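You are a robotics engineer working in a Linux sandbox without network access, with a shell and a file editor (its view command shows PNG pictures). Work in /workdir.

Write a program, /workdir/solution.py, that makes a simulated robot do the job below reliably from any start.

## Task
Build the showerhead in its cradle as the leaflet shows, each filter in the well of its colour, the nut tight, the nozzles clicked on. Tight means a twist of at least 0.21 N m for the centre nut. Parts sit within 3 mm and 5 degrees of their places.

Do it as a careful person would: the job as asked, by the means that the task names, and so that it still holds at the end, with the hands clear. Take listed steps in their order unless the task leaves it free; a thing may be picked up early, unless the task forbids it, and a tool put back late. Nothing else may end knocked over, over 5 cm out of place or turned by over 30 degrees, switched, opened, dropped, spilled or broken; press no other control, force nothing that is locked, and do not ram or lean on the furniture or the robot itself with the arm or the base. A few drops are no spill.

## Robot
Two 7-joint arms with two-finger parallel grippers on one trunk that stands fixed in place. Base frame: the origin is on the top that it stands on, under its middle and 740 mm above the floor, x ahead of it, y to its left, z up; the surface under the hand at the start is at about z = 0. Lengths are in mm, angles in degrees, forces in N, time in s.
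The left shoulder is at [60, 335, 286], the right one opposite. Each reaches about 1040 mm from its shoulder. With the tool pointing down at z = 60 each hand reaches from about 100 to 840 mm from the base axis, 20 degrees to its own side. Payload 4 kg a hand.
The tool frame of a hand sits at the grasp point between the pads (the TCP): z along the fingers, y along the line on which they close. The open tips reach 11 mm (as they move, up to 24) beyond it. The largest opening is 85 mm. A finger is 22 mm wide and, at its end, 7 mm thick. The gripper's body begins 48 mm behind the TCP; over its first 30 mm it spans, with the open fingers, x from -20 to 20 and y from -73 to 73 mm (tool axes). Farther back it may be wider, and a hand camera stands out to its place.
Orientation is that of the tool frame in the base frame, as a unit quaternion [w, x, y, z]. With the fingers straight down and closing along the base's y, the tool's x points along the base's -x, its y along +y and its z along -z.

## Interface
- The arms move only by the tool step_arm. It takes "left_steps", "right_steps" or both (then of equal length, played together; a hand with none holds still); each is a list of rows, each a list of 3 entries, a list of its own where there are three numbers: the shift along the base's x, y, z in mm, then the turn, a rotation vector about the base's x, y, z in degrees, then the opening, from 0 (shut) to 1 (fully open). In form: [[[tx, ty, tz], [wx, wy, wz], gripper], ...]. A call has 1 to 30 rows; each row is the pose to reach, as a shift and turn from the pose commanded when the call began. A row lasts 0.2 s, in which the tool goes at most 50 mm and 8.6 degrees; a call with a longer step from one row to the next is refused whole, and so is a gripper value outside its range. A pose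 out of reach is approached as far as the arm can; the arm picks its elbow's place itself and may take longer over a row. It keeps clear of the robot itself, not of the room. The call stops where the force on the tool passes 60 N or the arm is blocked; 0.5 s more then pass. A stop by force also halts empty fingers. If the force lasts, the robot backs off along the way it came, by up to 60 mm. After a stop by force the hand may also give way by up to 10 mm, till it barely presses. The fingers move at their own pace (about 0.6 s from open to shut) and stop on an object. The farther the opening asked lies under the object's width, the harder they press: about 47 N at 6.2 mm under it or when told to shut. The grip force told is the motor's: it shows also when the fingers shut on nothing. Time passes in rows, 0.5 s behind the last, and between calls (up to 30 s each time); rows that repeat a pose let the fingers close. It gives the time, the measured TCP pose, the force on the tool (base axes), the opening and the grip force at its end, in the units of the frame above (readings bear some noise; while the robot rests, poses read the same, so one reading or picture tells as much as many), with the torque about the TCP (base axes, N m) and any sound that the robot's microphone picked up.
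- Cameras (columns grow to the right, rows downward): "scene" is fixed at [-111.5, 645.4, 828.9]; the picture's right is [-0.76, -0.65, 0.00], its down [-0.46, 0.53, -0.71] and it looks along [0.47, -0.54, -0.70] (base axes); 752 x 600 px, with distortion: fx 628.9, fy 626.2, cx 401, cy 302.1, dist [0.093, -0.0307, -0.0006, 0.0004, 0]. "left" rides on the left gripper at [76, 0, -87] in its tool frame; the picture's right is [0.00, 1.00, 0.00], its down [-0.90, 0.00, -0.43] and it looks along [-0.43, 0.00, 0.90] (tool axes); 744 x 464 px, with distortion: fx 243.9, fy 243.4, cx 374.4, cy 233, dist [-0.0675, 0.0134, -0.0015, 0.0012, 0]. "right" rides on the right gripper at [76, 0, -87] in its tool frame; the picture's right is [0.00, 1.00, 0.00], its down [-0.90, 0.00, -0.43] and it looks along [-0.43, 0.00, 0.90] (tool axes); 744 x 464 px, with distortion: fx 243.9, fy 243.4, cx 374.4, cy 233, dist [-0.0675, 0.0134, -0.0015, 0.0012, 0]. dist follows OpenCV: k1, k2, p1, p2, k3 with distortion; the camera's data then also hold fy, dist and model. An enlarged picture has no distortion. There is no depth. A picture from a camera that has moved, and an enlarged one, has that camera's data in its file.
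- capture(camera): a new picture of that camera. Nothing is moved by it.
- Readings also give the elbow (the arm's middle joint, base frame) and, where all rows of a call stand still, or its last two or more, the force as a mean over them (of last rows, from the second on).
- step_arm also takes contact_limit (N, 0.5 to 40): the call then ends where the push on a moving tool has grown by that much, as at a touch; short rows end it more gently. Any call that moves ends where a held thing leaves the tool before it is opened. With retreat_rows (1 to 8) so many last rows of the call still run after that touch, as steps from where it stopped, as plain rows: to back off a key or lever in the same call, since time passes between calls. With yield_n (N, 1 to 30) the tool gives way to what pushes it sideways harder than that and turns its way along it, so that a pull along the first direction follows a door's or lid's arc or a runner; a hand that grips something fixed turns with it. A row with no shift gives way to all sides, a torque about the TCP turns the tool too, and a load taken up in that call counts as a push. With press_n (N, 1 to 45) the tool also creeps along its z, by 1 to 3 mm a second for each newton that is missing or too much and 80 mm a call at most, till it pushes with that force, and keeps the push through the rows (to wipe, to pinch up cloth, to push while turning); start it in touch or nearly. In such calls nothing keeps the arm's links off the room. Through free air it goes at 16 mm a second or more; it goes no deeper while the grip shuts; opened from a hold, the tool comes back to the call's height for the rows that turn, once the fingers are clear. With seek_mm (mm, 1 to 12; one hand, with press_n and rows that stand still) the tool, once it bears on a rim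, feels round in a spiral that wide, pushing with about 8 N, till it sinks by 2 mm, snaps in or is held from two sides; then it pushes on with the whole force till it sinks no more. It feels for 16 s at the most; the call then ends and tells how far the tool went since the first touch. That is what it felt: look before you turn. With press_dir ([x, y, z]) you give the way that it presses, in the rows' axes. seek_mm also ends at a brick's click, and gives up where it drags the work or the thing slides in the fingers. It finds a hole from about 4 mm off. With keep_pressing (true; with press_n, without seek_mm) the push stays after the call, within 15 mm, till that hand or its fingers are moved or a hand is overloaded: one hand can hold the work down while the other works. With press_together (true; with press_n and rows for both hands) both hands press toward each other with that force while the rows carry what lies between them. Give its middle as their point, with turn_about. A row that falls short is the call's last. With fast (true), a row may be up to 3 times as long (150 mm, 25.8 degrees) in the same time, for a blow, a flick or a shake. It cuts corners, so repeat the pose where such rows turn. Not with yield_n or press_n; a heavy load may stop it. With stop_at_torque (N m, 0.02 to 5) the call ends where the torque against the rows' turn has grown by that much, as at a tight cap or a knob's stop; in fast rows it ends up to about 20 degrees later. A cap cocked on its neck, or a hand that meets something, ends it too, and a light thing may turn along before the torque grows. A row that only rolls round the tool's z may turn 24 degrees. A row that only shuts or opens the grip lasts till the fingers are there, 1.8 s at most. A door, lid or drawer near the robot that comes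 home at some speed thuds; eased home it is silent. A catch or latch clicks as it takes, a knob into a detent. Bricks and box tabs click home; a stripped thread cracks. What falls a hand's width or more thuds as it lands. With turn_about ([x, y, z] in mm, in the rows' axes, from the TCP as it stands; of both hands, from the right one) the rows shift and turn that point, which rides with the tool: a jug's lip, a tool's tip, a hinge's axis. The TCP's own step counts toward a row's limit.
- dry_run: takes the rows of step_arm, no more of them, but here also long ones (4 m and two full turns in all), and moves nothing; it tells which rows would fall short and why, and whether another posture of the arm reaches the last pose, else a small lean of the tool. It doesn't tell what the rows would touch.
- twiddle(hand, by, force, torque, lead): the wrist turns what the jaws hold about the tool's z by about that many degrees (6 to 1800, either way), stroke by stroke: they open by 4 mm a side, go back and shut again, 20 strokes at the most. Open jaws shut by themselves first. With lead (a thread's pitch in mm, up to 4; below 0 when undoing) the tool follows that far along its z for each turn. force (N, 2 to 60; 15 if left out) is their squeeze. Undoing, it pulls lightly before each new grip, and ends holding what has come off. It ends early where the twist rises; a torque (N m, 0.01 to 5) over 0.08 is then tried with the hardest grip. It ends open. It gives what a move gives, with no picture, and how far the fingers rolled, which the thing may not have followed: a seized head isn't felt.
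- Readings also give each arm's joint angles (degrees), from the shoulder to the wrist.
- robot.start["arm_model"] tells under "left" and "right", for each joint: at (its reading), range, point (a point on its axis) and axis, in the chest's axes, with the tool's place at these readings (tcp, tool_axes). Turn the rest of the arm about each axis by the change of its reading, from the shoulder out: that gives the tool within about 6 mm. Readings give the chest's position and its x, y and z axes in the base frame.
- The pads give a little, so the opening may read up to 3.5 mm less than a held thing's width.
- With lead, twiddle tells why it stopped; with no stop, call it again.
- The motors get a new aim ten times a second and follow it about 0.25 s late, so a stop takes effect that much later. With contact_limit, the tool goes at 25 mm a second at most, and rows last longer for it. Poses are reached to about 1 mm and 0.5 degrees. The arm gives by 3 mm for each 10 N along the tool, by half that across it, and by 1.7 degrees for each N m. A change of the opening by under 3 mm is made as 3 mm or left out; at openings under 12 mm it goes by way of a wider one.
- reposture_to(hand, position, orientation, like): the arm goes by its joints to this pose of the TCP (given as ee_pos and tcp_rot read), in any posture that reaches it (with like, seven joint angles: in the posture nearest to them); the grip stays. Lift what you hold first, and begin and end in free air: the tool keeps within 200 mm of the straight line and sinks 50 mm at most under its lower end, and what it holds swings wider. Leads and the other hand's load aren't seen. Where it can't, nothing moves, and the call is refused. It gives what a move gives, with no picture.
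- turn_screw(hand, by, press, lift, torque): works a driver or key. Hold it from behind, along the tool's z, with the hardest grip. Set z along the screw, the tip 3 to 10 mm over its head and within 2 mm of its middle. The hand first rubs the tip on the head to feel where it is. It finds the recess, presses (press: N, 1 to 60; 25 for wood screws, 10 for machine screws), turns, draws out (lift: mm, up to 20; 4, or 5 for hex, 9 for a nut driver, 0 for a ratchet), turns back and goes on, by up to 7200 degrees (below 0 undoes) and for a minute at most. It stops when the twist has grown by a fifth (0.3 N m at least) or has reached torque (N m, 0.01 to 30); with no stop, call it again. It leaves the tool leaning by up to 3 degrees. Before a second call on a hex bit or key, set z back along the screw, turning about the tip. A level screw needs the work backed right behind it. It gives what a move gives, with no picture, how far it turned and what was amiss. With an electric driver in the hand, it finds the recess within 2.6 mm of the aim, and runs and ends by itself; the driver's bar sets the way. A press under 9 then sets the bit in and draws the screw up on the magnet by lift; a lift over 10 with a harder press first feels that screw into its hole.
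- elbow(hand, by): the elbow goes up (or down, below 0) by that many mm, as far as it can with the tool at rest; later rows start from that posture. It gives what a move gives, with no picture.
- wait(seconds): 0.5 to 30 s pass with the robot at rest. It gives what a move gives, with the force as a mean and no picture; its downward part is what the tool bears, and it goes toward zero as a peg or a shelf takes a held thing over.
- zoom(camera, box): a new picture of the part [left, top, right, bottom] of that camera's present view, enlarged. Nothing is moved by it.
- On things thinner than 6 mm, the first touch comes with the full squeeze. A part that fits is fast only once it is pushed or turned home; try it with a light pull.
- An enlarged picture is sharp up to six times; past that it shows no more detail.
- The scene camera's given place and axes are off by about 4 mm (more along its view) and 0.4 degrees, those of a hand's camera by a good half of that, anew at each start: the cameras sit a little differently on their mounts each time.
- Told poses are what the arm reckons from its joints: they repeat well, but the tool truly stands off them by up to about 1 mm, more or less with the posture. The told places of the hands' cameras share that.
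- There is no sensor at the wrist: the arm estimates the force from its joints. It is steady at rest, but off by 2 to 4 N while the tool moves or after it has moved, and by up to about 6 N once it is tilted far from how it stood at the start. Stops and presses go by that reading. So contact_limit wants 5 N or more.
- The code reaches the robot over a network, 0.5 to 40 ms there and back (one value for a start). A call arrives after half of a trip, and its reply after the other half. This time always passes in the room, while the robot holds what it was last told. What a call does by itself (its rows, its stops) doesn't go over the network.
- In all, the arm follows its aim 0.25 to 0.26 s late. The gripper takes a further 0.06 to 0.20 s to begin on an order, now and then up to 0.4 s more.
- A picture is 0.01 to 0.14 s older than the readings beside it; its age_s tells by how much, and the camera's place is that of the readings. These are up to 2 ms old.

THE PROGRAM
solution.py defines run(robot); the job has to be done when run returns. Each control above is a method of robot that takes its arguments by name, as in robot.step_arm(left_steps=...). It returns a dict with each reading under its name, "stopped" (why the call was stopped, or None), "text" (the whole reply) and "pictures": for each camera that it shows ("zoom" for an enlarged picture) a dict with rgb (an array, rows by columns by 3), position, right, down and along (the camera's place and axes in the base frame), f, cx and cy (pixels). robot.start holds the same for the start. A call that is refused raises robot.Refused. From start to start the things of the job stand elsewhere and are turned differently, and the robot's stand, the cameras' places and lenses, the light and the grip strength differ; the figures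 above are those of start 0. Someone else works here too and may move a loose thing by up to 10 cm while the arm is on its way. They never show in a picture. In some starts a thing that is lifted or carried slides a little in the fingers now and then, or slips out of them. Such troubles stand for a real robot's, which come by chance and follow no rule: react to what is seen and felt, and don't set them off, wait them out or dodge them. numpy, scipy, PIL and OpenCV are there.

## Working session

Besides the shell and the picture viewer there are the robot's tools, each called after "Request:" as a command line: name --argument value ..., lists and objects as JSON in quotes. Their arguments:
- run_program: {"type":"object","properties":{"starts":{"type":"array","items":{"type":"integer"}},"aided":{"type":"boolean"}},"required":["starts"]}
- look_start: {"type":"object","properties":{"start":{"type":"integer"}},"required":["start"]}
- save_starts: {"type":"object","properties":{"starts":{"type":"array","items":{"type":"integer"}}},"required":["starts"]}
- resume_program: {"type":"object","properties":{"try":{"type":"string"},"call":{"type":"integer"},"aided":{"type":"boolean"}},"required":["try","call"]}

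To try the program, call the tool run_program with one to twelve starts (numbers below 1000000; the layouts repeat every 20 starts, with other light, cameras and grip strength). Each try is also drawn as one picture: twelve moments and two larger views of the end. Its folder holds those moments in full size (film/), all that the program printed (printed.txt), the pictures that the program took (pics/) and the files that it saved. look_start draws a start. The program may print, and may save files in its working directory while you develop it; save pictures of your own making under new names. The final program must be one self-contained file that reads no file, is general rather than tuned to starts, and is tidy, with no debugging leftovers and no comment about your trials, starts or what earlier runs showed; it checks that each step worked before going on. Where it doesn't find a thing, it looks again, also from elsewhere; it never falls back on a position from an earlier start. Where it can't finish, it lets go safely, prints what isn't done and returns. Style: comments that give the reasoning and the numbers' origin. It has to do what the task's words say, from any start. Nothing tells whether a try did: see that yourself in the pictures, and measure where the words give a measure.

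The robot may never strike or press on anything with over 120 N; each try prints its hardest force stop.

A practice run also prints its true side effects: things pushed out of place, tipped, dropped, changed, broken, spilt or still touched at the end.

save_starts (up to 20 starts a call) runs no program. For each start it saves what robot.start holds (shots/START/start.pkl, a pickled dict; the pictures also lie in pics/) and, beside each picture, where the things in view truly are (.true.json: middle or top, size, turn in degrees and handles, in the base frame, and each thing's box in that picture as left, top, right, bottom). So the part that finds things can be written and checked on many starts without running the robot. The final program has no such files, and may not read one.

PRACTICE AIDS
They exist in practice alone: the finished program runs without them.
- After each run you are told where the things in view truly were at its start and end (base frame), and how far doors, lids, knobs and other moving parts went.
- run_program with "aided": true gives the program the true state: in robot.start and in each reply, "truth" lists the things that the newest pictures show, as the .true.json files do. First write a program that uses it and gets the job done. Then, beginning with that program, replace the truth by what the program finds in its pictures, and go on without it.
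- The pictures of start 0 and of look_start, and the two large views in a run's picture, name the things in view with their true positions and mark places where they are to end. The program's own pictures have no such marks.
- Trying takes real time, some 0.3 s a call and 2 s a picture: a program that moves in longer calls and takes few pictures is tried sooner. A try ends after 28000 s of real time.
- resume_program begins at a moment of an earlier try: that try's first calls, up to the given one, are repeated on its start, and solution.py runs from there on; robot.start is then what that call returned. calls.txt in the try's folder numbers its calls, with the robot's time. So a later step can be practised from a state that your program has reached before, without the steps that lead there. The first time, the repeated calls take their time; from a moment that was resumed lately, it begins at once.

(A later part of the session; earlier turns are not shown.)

View /tmp/m0.png

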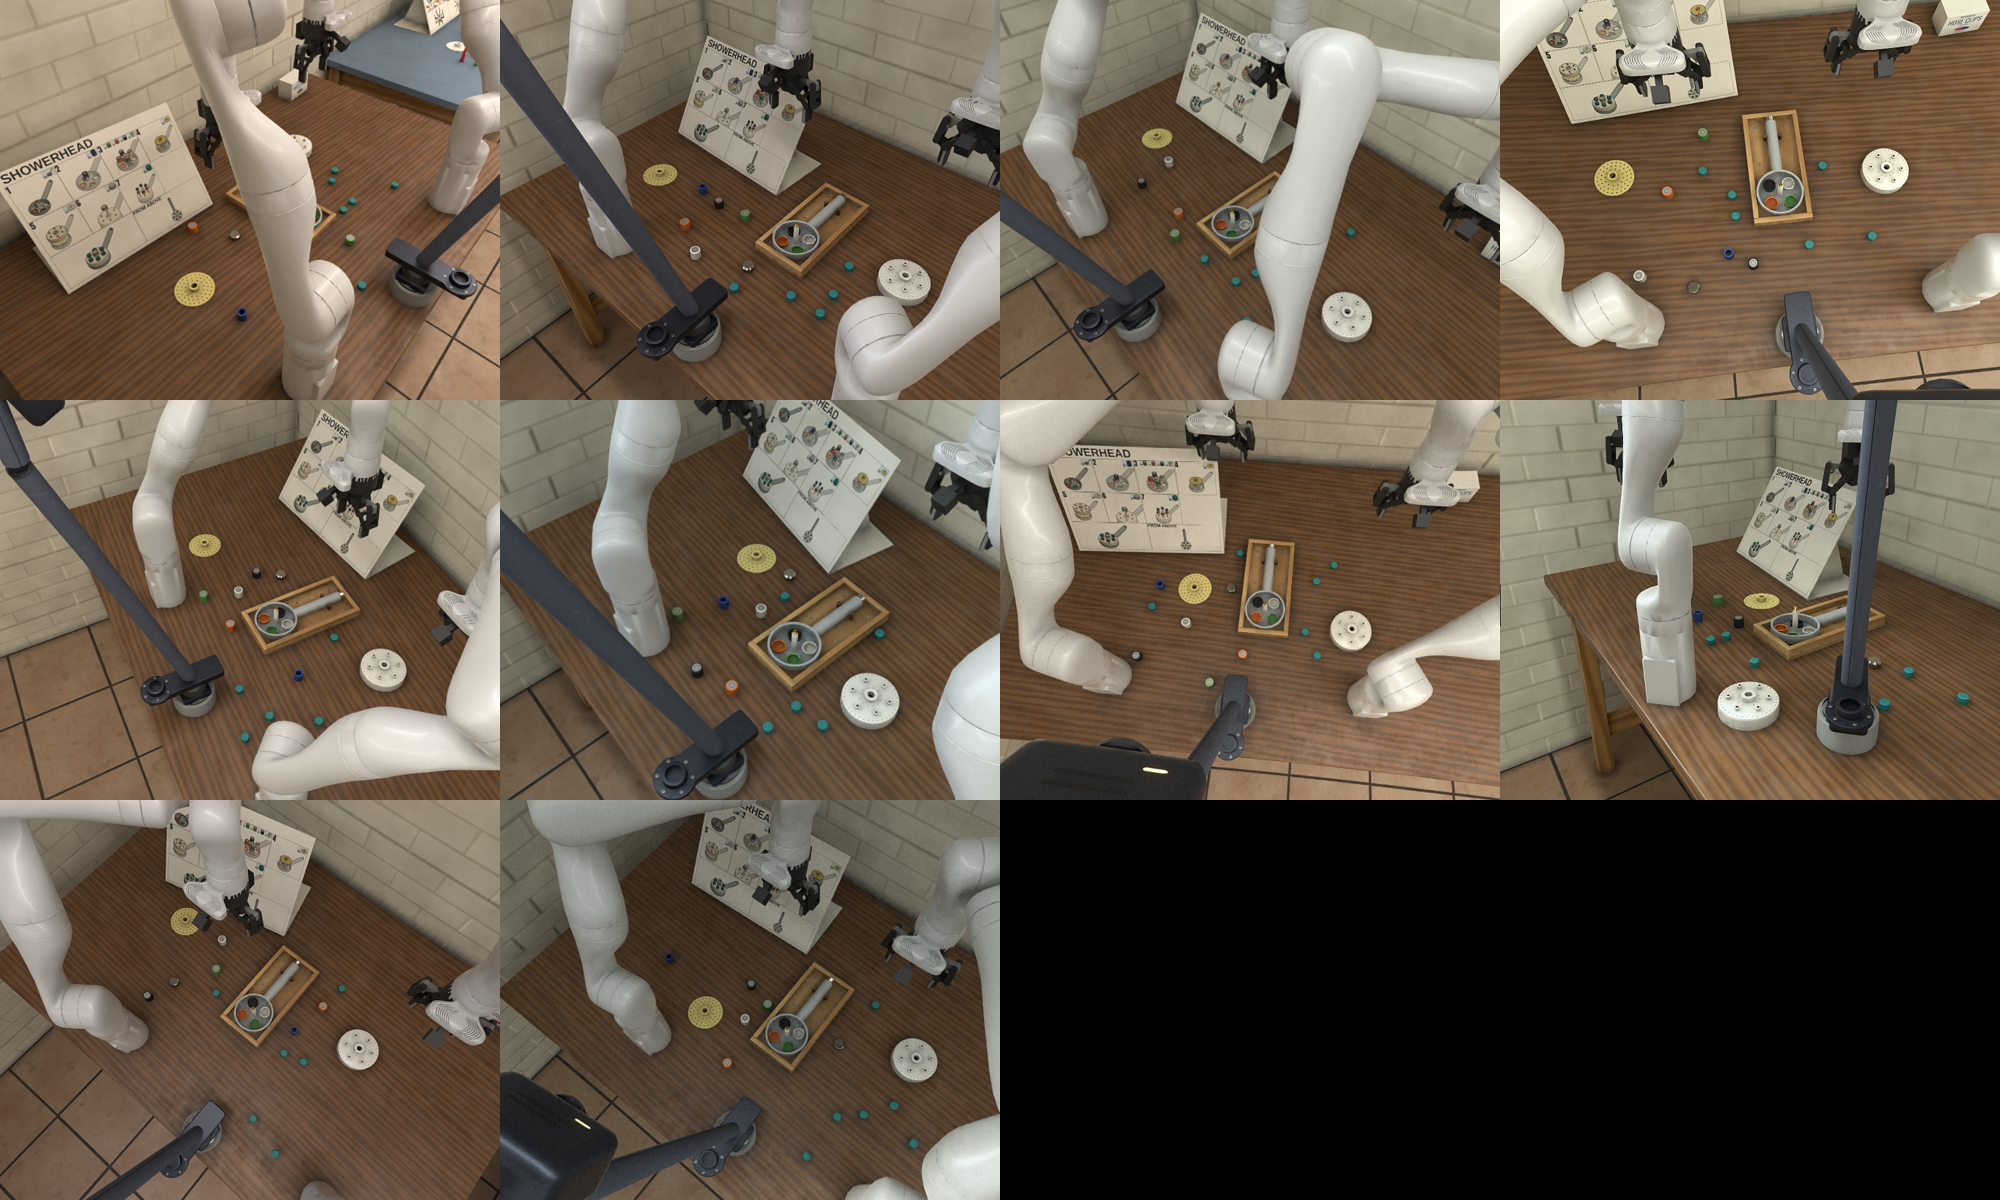

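View /tmp/m1.png

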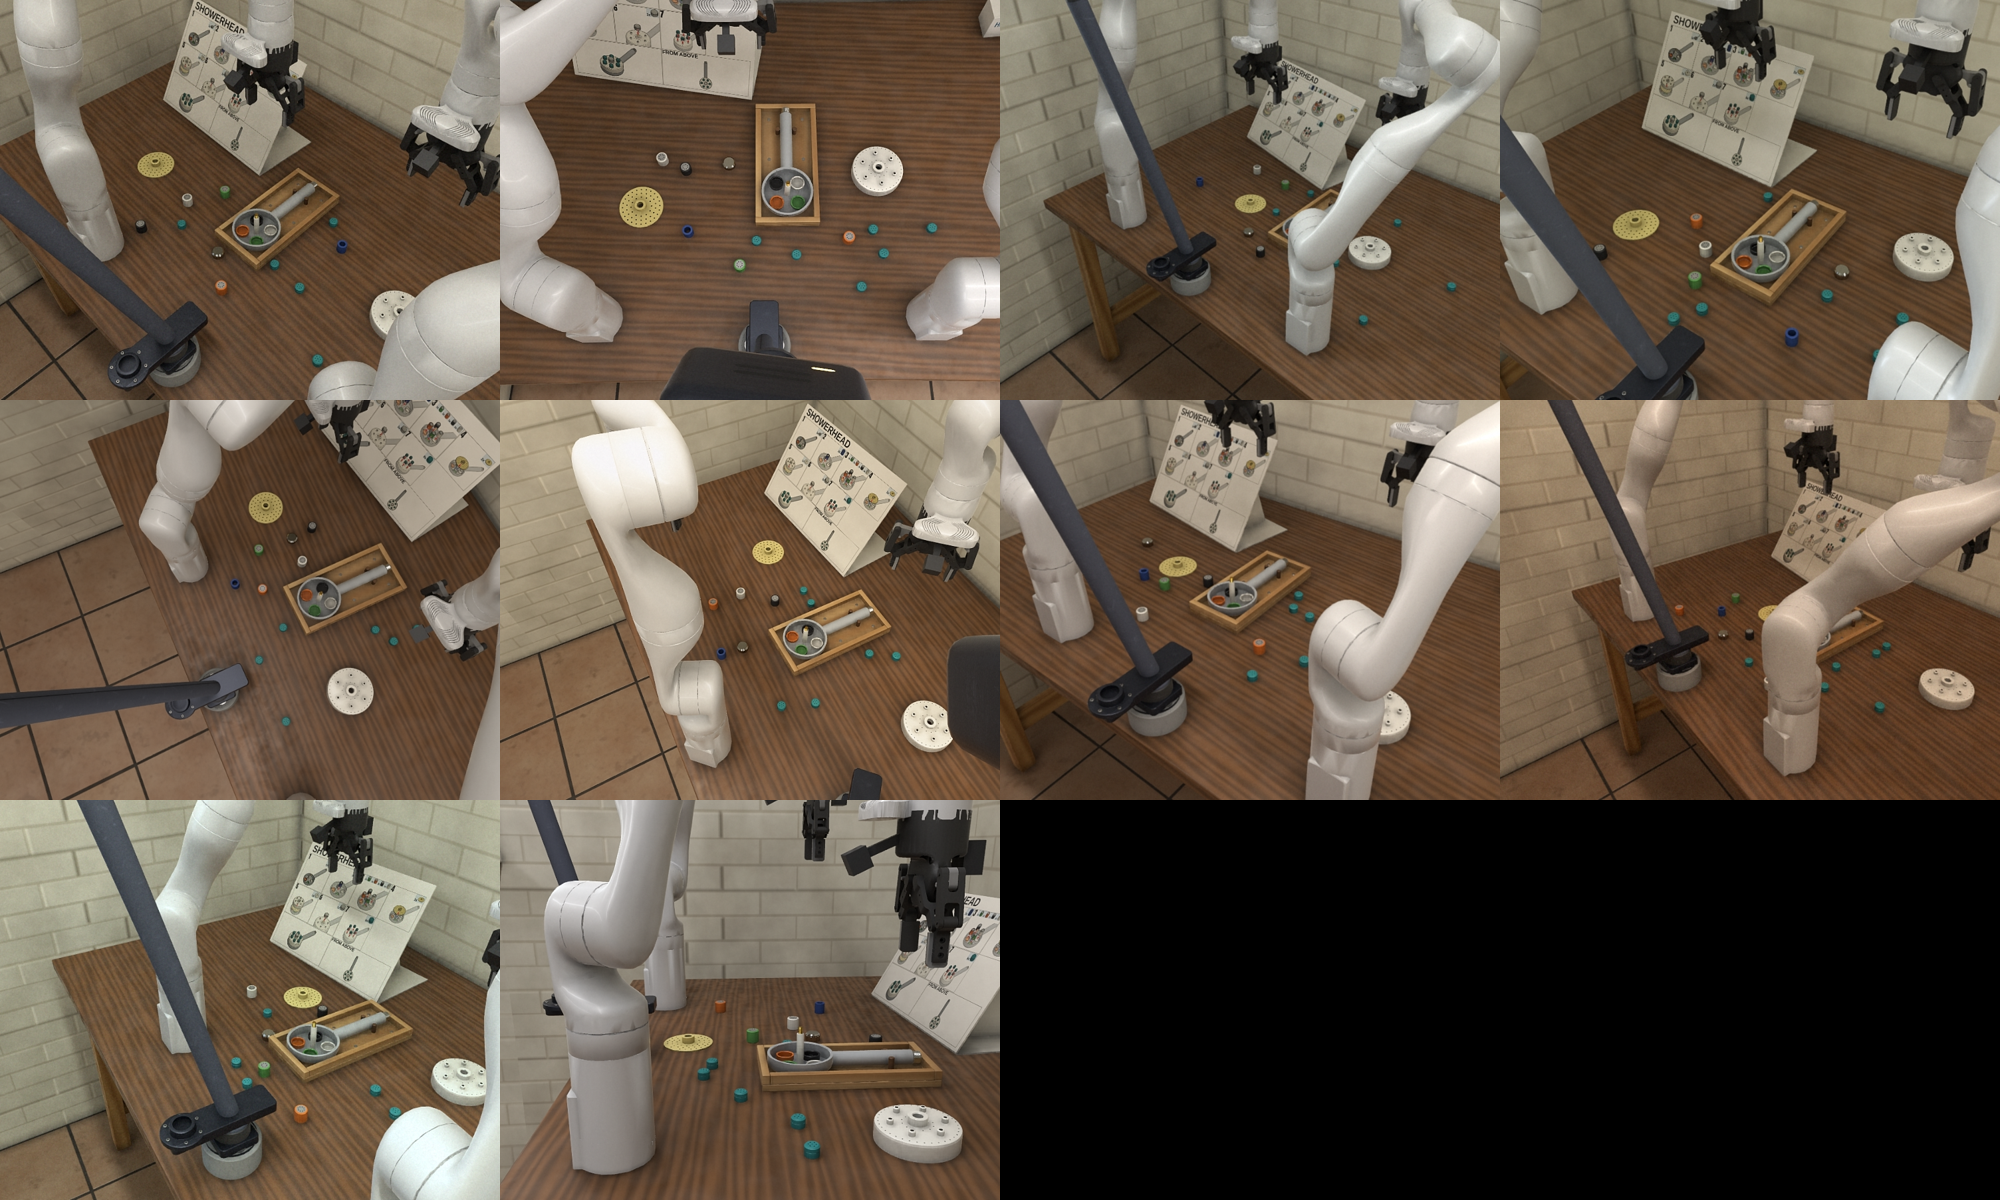

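```bash
mkdir -p /workdir/dev; cd /workdir; cat > dev/base.py <<'EOF'
import numpy as np, cv2, pickle
from scipy.spatial.transform import Rotation as Rot
from PIL import Image
DOWN=np.diag([-1.,1.,-1.])
def Rz(a): return Rot.from_euler('z',a,degrees=True).as_matrix()
def Ry(a): return Rot.from_euler('y',a,degrees=True).as_matrix()
def q2m(q): return Rot.from_quat([q[1],q[2],q[3],q[0]]).as_matrix()
def project(p,P):
    P=np.atleast_2d(np.asarray(P,float))-p['position']
    z=P@p['along']; x=P@p['right']/z; y=P@p['down']/z
    d=p.get('dist')
    if d is not None:
        r2=x*x+y*y; k=1+d[0]*r2+d[1]*r2*r2+d[4]*r2**3
        x,y=x*k+2*d[2]*x*y+d[3]*(r2+2*x*x), y*k+d[2]*(r2+2*y*y)+2*d[3]*x*y
    return np.stack([p['f']*x+p['cx'],p.get('fy',p['f'])*y+p['cy']],1)
class X:
    def __init__(s,robot):
        s.r=robot; s.last=robot.start; s.n=0
        s.p={h:np.array(robot.start[h+'_ee_pos'],float) for h in('left','right')}
        s.R={h:q2m(robot.start[h+'_tcp_rot']) for h in('left','right')}
        s.g={h:1.0 for h in s.p}
    def go(s,h,p=None,R=None,g=None,step=45,hold=0,**kw):
        p=s.p[h] if p is None else np.array(p,float); R=s.R[h] if R is None else R
        if g is not None: s.g[h]=g
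        d=p-s.p[h]; w=Rot.from_matrix(R@s.R[h].T).as_rotvec(degrees=True)
        n=int(max(1,np.ceil(np.linalg.norm(d)/step),np.ceil(np.linalg.norm(w)/8)))
        rows=[[list(map(float,d*i/n)),list(map(float,w*i/n)),s.g[h]] for i in list(range(1,n+1))+[n]*hold]
        r=s.r.step_arm(**{h+'_steps':rows},**kw); s.last=r
        if r['stopped'] or kw: s.p[h]=np.array(r[h+'_ee_pos'],float); s.R[h]=q2m(r[h+'_tcp_rot'])
        else: s.p[h]=p; s.R[h]=R
        print('go',h,np.round(p,1),'->',r[h+'_ee_pos'],r[h+'_wrist_force'],r[h+'_width'],r['stopped'],'t',r['t'],list(r['pictures']))
        return r
    def save(s,name,p):
        Image.fromarray(p['rgb']).save(name+'.png'); pickle.dump(p,open(name+'.pkl','wb'))
    def zoom_at(s,cam,P,half,name):
        p=s.r.capture(camera=cam)['pictures'][cam]
        u,v=project(p,P)[0]
        r=s.r.zoom(camera=cam,box=[int(u-half),int(v-half),int(u+half),int(v+half)])
        z=r['pictures']['zoom']; s.save(name,z)
        print(name,u,v,{k:(w if k!='rgb' else w.shape) for k,w in z.items()})
        return r
EOF
cat dev/base.py > solution.py; cat >> solution.py <<'EOF'
def run(robot):
    x=X(robot)
    print(robot.start.get('truth'))
    for i,b in enumerate([[0,230,125,330],[90,200,215,300],[170,160,295,260],[30,300,155,400],[130,250,255,350],[100,340,225,440],[200,270,325,370]]):
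        r=robot.zoom(camera='scene',box=b); x.save(f'leaf{i}',r['pictures']['zoom'])
    print(r['text'])
    r=x.go('right',[330,0,150],DOWN)
    print(r['text'])
    r=x.zoom_at('right',[320,0,40],70,'body')
    print(r['text'])
    x.go('right',[396,0,150],DOWN)
    x.zoom_at('right',[320,0,40],70,'bodytop')
    x.go('right',[200,0,100],DOWN)
    x.zoom_at('right',[320,0,40],70,'bodyside')
    x.go('right',[200,0,150],DOWN)
    x.go('right',[531,-248,120],DOWN)
    x.zoom_at('right',[531,-248,20],70,'plate')
    x.go('right',[430,-248,60],DOWN)
    x.zoom_at('right',[531,-248,20],70,'plateside')
    x.go('right',[369,-237,60],DOWN)
    x.zoom_at('right',[369,-237,10],40,'nozzle')
    x.go('right',[390,-132,70],DOWN)
    x.zoom_at('right',[390,-132,12],40,'cotton')
    x.go('right',[390,-300,200],DOWN)
    for n,p,hf in [('nut',[419,153,8],40),('carbon',[338,111,12],40),('seal',[246,312,12],40),('diff',[381,330,8],80)]:
        x.go('left',[p[0],p[1],80],DOWN)
        x.zoom_at('left',p,hf,n)
EOF
```

```text
(no output)
```

Request:
run_program --starts '[0]' --aided true

```text
start 0: the program ran to its end; ended at 28 s after 42 calls; force stops 0; side effects: none; picture: runs/002_start0/film.png
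truly, at the start (base frame, mm): post seal middle [246.0, 312.0, 12.0], turned -158.0 degrees; cotton filter middle [390.0, -132.0, 12.0], turned -128.0 degrees; carbon filter middle [338.0, 111.0, 12.0], turned -18.0 degrees; citrus filter middle [520.0, 209.0, 12.0], turned -79.0 degrees; mineral filter middle [181.0, -24.0, 12.0], turned 118.0 degrees; diffuser disc middle [381.0, 330.0, 8.0], turned -148.0 degrees; spray plate middle [531.0, -248.0, 18.0], turned -110.0 degrees; nozzle middle [86.0, 73.0, 8.0], turned -61.0 degrees; nozzle middle [198.0, -293.0, 8.0], turned 38.0 degrees; nozzle middle [255.0, -156.0, 8.0], turned 69.0 degrees; nozzle middle [369.0, -237.0, 8.0], turned -164.0 degrees; nozzle middle [256.0, -109.0, 8.0], turned 107.0 degrees; nozzle middle [349.0, -191.0, 8.0], turned 140.0 degrees; centre nut middle [419.0, 153.0, 8.0], turned 113.0 degrees; showerhead body middle [394.0, 0.0, 48.0], turned -90.0 degrees; shower leaflet middle [666.0, 306.0, 133.0], turned -95.0 degrees
truly, at the end (base frame, mm): post seal middle [246.0, 312.0, 12.0], turned -158.0 degrees; cotton filter middle [390.0, -132.0, 12.0], turned -128.0 degrees; carbon filter middle [338.0, 111.0, 12.0], turned -18.0 degrees; citrus filter middle [520.0, 209.0, 12.0], turned -79.0 degrees; mineral filter middle [181.0, -24.0, 12.0], turned 118.0 degrees; diffuser disc middle [381.0, 330.0, 8.0], turned -148.0 degrees; spray plate middle [531.0, -248.0, 18.0], turned -110.0 degrees; nozzle middle [86.0, 73.0, 8.0], turned -61.0 degrees; nozzle middle [198.0, -293.0, 8.0], turned 38.0 degrees; nozzle middle [255.0, -156.0, 8.0], turned 69.0 degrees; nozzle middle [369.0, -237.0, 8.0], turned -164.0 degrees; nozzle middle [256.0, -109.0, 8.0], turned 107.0 degrees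; nozzle middle [349.0, -191.0, 8.0], turned 140.0 degrees; centre nut middle [419.0, 153.0, 8.0], turned 113.0 degrees; shower leaflet middle [666.0, 306.0, 133.0], turned -95.0 degrees; showerhead body middle [394.0, 0.0, 48.0], turned -90.0 degrees
 'cx': 383.9, 'cy': -181.7, 'age_s': 0.037, 'rgb': (462, 744, 3)}
go right [ 369. -237.   60.] -> [369.0, -236.8, 59.9] [1.9, 0.5, 0.7] 85.1 None t 15.8 []
nozzle 371.6333244878147 247.10120512694434 {'position': array([ 292.9, -235.4,  146.8]), 'right': array([-1.4e-03,  1.0e+00, -1.0e-04]), 'down': array([0.9005, 0.0013, 0.4347]), 'along': array([ 4.347e-01,  5.000e-04, -9.005e-01]), 'f': 1397.4, 'cx': 391.9, 'cy': 149.7, 'age_s': 0.055, 'rgb': (462, 744, 3)}
go right [ 390. -132.   70.] -> [389.7, -132.4, 70.2] [-0.4, -2.1, -0.3] 85.1 None t 18.0 []
cotton 372.3032533136996 242.23053362190157 {'position': array([ 313.5, -130.9,  157.3]), 'right': array([-0.0015,  1.    ,  0.0014]), 'down': array([9.019e-01, 8.000e-04, 4.321e-01]), 'along': array([ 0.4321,  0.0019, -0.9019]), 'f': 1397.4, 'cx': 386.0, 'cy': 178.4, 'age_s': 0.044, 'rgb': (462, 744, 3)}
go right [ 390. -300.  200.] -> [390.9, -299.6, 200.8] [-0.4, -1.2, -0.9] 85.1 None t 20.5 []
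go left [419. 153.  80.] -> [418.7, 152.8, 79.9] [-0.4, 0.9, 0.7] 85.1 None t 22.1 []
nut 374.7615024548141 233.46940755434508 {'position': array([342.8, 152.8, 167.1]), 'right': array([0.002 , 1.    , 0.0013]), 'down': array([ 0.9028, -0.0023,  0.4301]), 'along': array([ 4.301e-01,  3.000e-04, -9.028e-01]), 'f': 1399.0, 'cx': 374.2, 'cy': 230.6, 'age_s': 0.041, 'rgb': (462, 744, 3)}
go left [338. 111.  80.] -> [337.7, 110.9, 80.1] [0.6, 0.5, -1.2] 85.1 None t 23.6 []
carbon 374.4507194702714 235.21100202734812 {'position': array([261.6, 111. , 166.8]), 'right': array([0.0022, 1.    , 0.0015]), 'down': array([ 0.9009, -0.0027,  0.4341]), 'along': array([ 4.341e-01,  3.000e-04, -9.009e-01]), 'f': 1400.5, 'cx': 374.2, 'cy': 218.9, 'age_s': 0.03, 'rgb': (462, 744, 3)}
go left [246. 312.  80.] -> [264.1, 272.9, 80.0] [-0.3, 0.4, -1.0] 85.1 None t 26.8 []
seal 432.5757719729962 211.97214543799356 {'position': array([188.4, 272.4, 167. ]), 'right': array([-0.003,  1.   ,  0.   ]), 'down': array([0.9035, 0.0027, 0.4285]), 'along': array([ 0.4285,  0.0013, -0.9035]), 'f': 1388.2, 'cx': 40.6, 'cy': 357.7, 'age_s': 0.045, 'rgb': (462, 744, 3)}
go left [381. 330.  80.] -> [398.8, 291.0, 79.2] [-0.4, 0.3, -0.3] 85.1 None t 28.4 []
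diff 431.58791143200483 210.2474891005934 {'position': array([324. , 290.5, 166.9]), 'right': array([-0.0031,  1.    , -0.001 ]), 'down': array([0.9051, 0.0033, 0.4252]), 'along': array([ 4.252e-01,  4.000e-04, -9.051e-01]), 'f': 683.9, 'cx': 208.2, 'cy': 297.2, 'age_s': 0.034, 'rgb': (462, 744, 3)}
```

```bash
cd /workdir/runs/002_start0; ls . pics film; cut -c1-400 printed.txt | sed -n 2,90p; cat calls.txt | cut -c1-200 | tail -12
cat > /workdir/dev/mont.py <<'EOF'
import sys
from PIL import Image, ImageDraw
def mont(files,cols,w,out):
    ims=[Image.open(f).convert('RGB') for f in files]
    h=max(int(i.height*w/i.width) for i in ims)
    M=Image.new('RGB',(cols*w,h*((len(ims)+cols-1)//cols)))
    for k,i in enumerate(ims):
        j=i.resize((w,int(i.height*w/i.width)),Image.LANCZOS); ImageDraw.Draw(j).text((3,3),files[k].split('/')[-1],fill=(255,255,0))
        M.paste(j,((k%cols)*w,(k//cols)*h))
    M.save(out)
if __name__=='__main__': mont(sys.argv[4:],int(sys.argv[1]),int(sys.argv[2]),sys.argv[3])
EOF
python3 /workdir/dev/mont.py 3 600 /tmp/a.png leaf?.png; python3 /workdir/dev/mont.py 2 744 /tmp/b.png body*.png plate*.png diff.png;  python3 /workdir/dev/mont.py 3 600 /tmp/c.png nozzle.png cotton.png nut.png carbon.png seal.png
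```

```text
.:
body.pkl
body.png
bodyside.pkl
bodyside.png
bodytop.pkl
bodytop.png
calls.txt
carbon.pkl
carbon.png
cotton.pkl
cotton.png
diff.pkl
diff.png
film
film.png
leaf0.pkl
leaf0.png
leaf1.pkl
leaf1.png
leaf2.pkl
leaf2.png
leaf3.pkl
leaf3.png
leaf4.pkl
leaf4.png
leaf5.pkl
leaf5.png
leaf6.pkl
leaf6.png
nozzle.pkl
nozzle.png
nut.pkl
nut.png
pics
plate.pkl
plate.png
plateside.pkl
plateside.png
printed.txt
seal.pkl
seal.png
solution.py

film:
00_0s.png
01_0s.png
02_6s.png
03_6s.png
04_12s.png
05_12s.png
06_18s.png
07_18s.png
08_24s.png
09_24s.png
10_28s.png
11_28s.png

pics:
000_left.json
000_left.png
000_right.json
000_right.png
000_scene.json
000_scene.png
001_zoom.json
001_zoom.png
002_zoom.json
002_zoom.png
003_zoom.json
003_zoom.png
004_zoom.json
004_zoom.png
005_zoom.json
005_zoom.png
006_zoom.json
006_zoom.png
007_zoom.json
007_zoom.png
009_right.json
009_right.png
010_zoom.json
010_zoom.png
013_right.json
013_right.png
014_zoom.json
014_zoom.png
016_right.json
016_right.png
017_zoom.json
017_zoom.png
021_right.json
021_right.png
022_zoom.json
022_zoom.png
024_right.json
024_right.png
025_zoom.json
025_zoom.png
027_right.json
027_right.png
028_zoom.json
028_zoom.png
031_right.json
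031_right.png
032_zoom.json
032_zoom.png
035_left.json
035_left.png
036_zoom.json
036_zoom.png
039_left.json
039_left.png
040_zoom.json
040_zoom.png
042_left.json
042_left.png
043_zoom.json
043_zoom.png
045_left.json
045_left.png
046_zoom.json
046_zoom.png
5.97 times; it has an f, cx and cy of its own
go right [330.   0. 150.] -> [329.4, 0.5, 149.4] [0.8, -0.4, -0.5] 85.1 None t 4.7 []
t: 4.7
left_ee_pos: [434.6, 148.4, 266.3]
left_tcp_rot: [0.001, 0.001, 1.0, 0.001]
left_wrist_force: [0.0, 0.0, 0.0]
left_torque: [-0.02, 0.01, 0.0]
left_width: 85.1
left_grasp_force: 0.1
left_joint angles: [-0.3, 20.8, -36.1, 93.1, 13.0, 70.3, 141.7]
left_elbow: [205.9, 337.1, 680.0]
right_ee_pos: [329.4, 0.5, 149.4]
right_tcp_rot: [0.001, 0.0, 1.0, 0.0]
right_wrist_force: [0.8, -0.4, -0.5]
right_torque: [-0.04, 0.01, 0.04]
right_width: 85.1
right_grasp_force: 0.0
right_joint angles: [15.8, 38.0, -54.3, 102.7, 36.1, 58.4, 95.7]
right_elbow: [307.7, -267.8, 620.1]
right joints allow a turn about the tool's z of: [360.0, -110.0]
chest position: [-0.0, -0.0, 285.8]
chest axes: [[1.0, 0.0001, 0.0], [-0.0001, 1.0, 0.0], [0.0, 0.0, 1.0]]
body 372.0141773131304 203.21303023117824 {'position': array([253.7,   2. , 236.7]), 'right': array([-1.3e-03,  1.0e+00, -2.0e-04]), 'down': array([0.9018, 0.0012, 0.4321]), 'along': array([ 4.321e-01,  3.000e-04, -9.019e-01]), 'f': 792.0, 'cx': 380.3, 'cy': 330.3, 'age_s': 0.027, 'rgb': (462, 744, 3)}
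3.25 times; it has an f, cx and cy of its own
go right [396.   0. 150.] -> [396.6, -0.2, 149.9] [-1.0, 0.5, 1.2] 85.1 None t 5.9 []
bodytop 372.4194889390837 117.5136237692711 {'position': array([320.9,   1.1, 237.1]), 'right': array([-0.0014,  1.    ,  0.002 ]), 'down': array([9.032e-01, 4.000e-04, 4.290e-01]), 'along': array([ 0.429 ,  0.0023, -0.9032]), 'f': 762.2, 'cx': 380.7, 'cy': 605.8, 'age_s': 0.042, 'rgb': (462, 744, 3)}
go right [200.   0. 100.] -> [199.2, -0.3, 100.5] [1.9, 0.0, 0.9] 85.1 None t 7.9 []
bodyside 372.6074856385088 356.82307215063094 {'position': array([123.2,   1.3, 187.8]), 'right': array([-9.0e-04,  1.0e+00,  1.8e-03]), 'down': array([9.013e-01, 1.000e-04, 4.333e-01]), 'along': array([ 0.4333,  0.002 , -0.9013]), 'f': 749.9, 'cx': 380.6, 'cy': -164.0, 'age_s': 0.046, 'rgb': (462, 744, 3)}
go right [200.   0. 150.] -> [200.1, 0.3, 150.5] [0.7, 0.2, -0.5] 85.1 None t 9.1 []
go right [ 531. -248.  120.] -> [530.8, -247.2, 120.9] [0.1, -1.0, -0.3] 85.1 None t 12.3 []
plate 371.6238883426417 218.27491958110983 {'position': array([ 454.5, -245.9,  207.8]), 'right': array([-1.7e-03,  1.0e+00,  4.0e-04]), 'down': array([0.9017, 0.0013, 0.4324]), 'along': array([ 0.4324,  0.0011, -0.9017]), 'f': 793.0, 'cx': 383.7, 'cy': 280.3, 'age_s': 0.028, 'rgb': (462, 744, 3)}
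go right [ 430. -248.   60.] -> [430.6, -247.8, 60.2] [0.5, 0.0, -1.2] 85.1 None t 14.6 []
plateside 371.7075131625336 362.4600774083096 {'position': array([ 354.5, -246.3,  147.6]), 'right': array([-0.0014,  1.    ,  0.0014]), 'down': array([9.017e-01, 6.000e-04, 4.323e-01]), 'along': array([ 0.4323,  0.0018, -0.9017]), 'f': 745.9, 'cx': 383.9, 'cy': -181.7, 'age_s': 0.037, 'rgb': (462, 744, 3)}
go right [ 369. -237.   60.] -> [369.0, -236.8, 59.9] [1.9, 0.5, 0.7] 85.1 None t 15.8 []
nozzle 371.6333244878147 247.10120512694434 {'position': array([ 292.9, -235.4,  146.8]), 'right': array([-1.4e-03,  1.0e+00, -1.0e-04]), 'down': array([0.9005, 0.0013, 0.4347]), 'along': array([ 4.347e-01,  5.000e-04, -9.005e-01]), 'f': 1397.4, 'cx': 391.9, 'cy': 149.7, 'age_s': 0.055, 'rgb': (462, 744, 3)}
go right [ 390. -132.   70.] -> [389.7, -132.4, 70.2] [-0.4, -2.1, -0.3] 85.1 None t 18.0 []
cotton 372.3032533136996 242.23053362190157 {'position': array([ 313.5, -130.9,  157.3]), 'right': array([-0.0015,  1.    ,  0.0014]), 'down': array([9.019e-01, 8.000e-04, 4.321e-01]), 'along': array([ 0.4321,  0.0019, -0.9019]), 'f': 1397.4, 'cx': 386.0, 'cy': 178.4, 'age_s': 0.044, 'rgb': (462, 744, 3)}
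go right [ 390. -300.  200.] -> [390.9, -299.6, 200.8] [-0.4, -1.2, -0.9] 85.1 None t 20.5 []
go left [419. 153.  80.] -> [418.7, 152.8, 79.9] [-0.4, 0.9, 0.7] 85.1 None t 22.1 []
nut 374.7615024548141 233.46940755434508 {'position': array([342.8, 152.8, 167.1]), 'right': array([0.002 , 1.    , 0.0013]), 'down': array([ 0.9028, -0.0023,  0.4301]), 'along': array([ 4.301e-01,  3.000e-04, -9.028e-01]), 'f': 1399.0, 'cx': 374.2, 'cy': 230.6, 'age_s': 0.041, 'rgb': (462, 744, 3)}
go left [338. 111.  80.] -> [337.7, 110.9, 80.1] [0.6, 0.5, -1.2] 85.1 None t 23.6 []
carbon 374.4507194702714 235.21100202734812 {'position': array([261.6, 111. , 166.8]), 'right': array([0.0022, 1.    , 0.0015]), 'down': array([ 0.9009, -0.0027,  0.4341]), 'along': array([ 4.341e-01,  3.000e-04, -9.009e-01]), 'f': 1400.5, 'cx': 374.2, 'cy': 218.9, 'age_s': 0.03, 'rgb': (462, 744, 3)}
go left [246. 312.  80.] -> [264.1, 272.9, 80.0] [-0.3, 0.4, -1.0] 85.1 None t 26.8 []
seal 432.5757719729962 211.97214543799356 {'position': array([188.4, 272.4, 167. ]), 'right': array([-0.003,  1.   ,  0.   ]), 'down': array([0.9035, 0.0027, 0.4285]), 'along': array([ 0.4285,  0.0013, -0.9035]), 'f': 1388.2, 'cx': 40.6, 'cy': 357.7, 'age_s': 0.045, 'rgb': (462, 744, 3)}
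go left [381. 330.  80.] -> [398.8, 291.0, 79.2] [-0.4, 0.3, -0.3] 85.1 None t 28.4 []
diff 431.58791143200483 210.2474891005934 {'position': array([324. , 290.5, 166.9]), 'right': array([-0.0031,  1.    , -0.001 ]), 'down': array([0.9051, 0.0033, 0.4252]), 'along': array([ 4.252e-01,  4.000e-04, -9.051e-01]), 'f': 683.9, 'cx': 208.2, 'cy': 297.2, 'age_s': 0.034, 'rgb': (462, 744, 3)}
31 22.1 s step_arm
32 22.1 s capture
33 22.1 s zoom
34 23.6 s step_arm
35 23.6 s capture
36 23.6 s zoom
37 26.8 s step_arm
38 26.8 s capture
39 26.8 s zoom
40 28.4 s step_arm
41 28.4 s capture
42 28.4 s zoom
```

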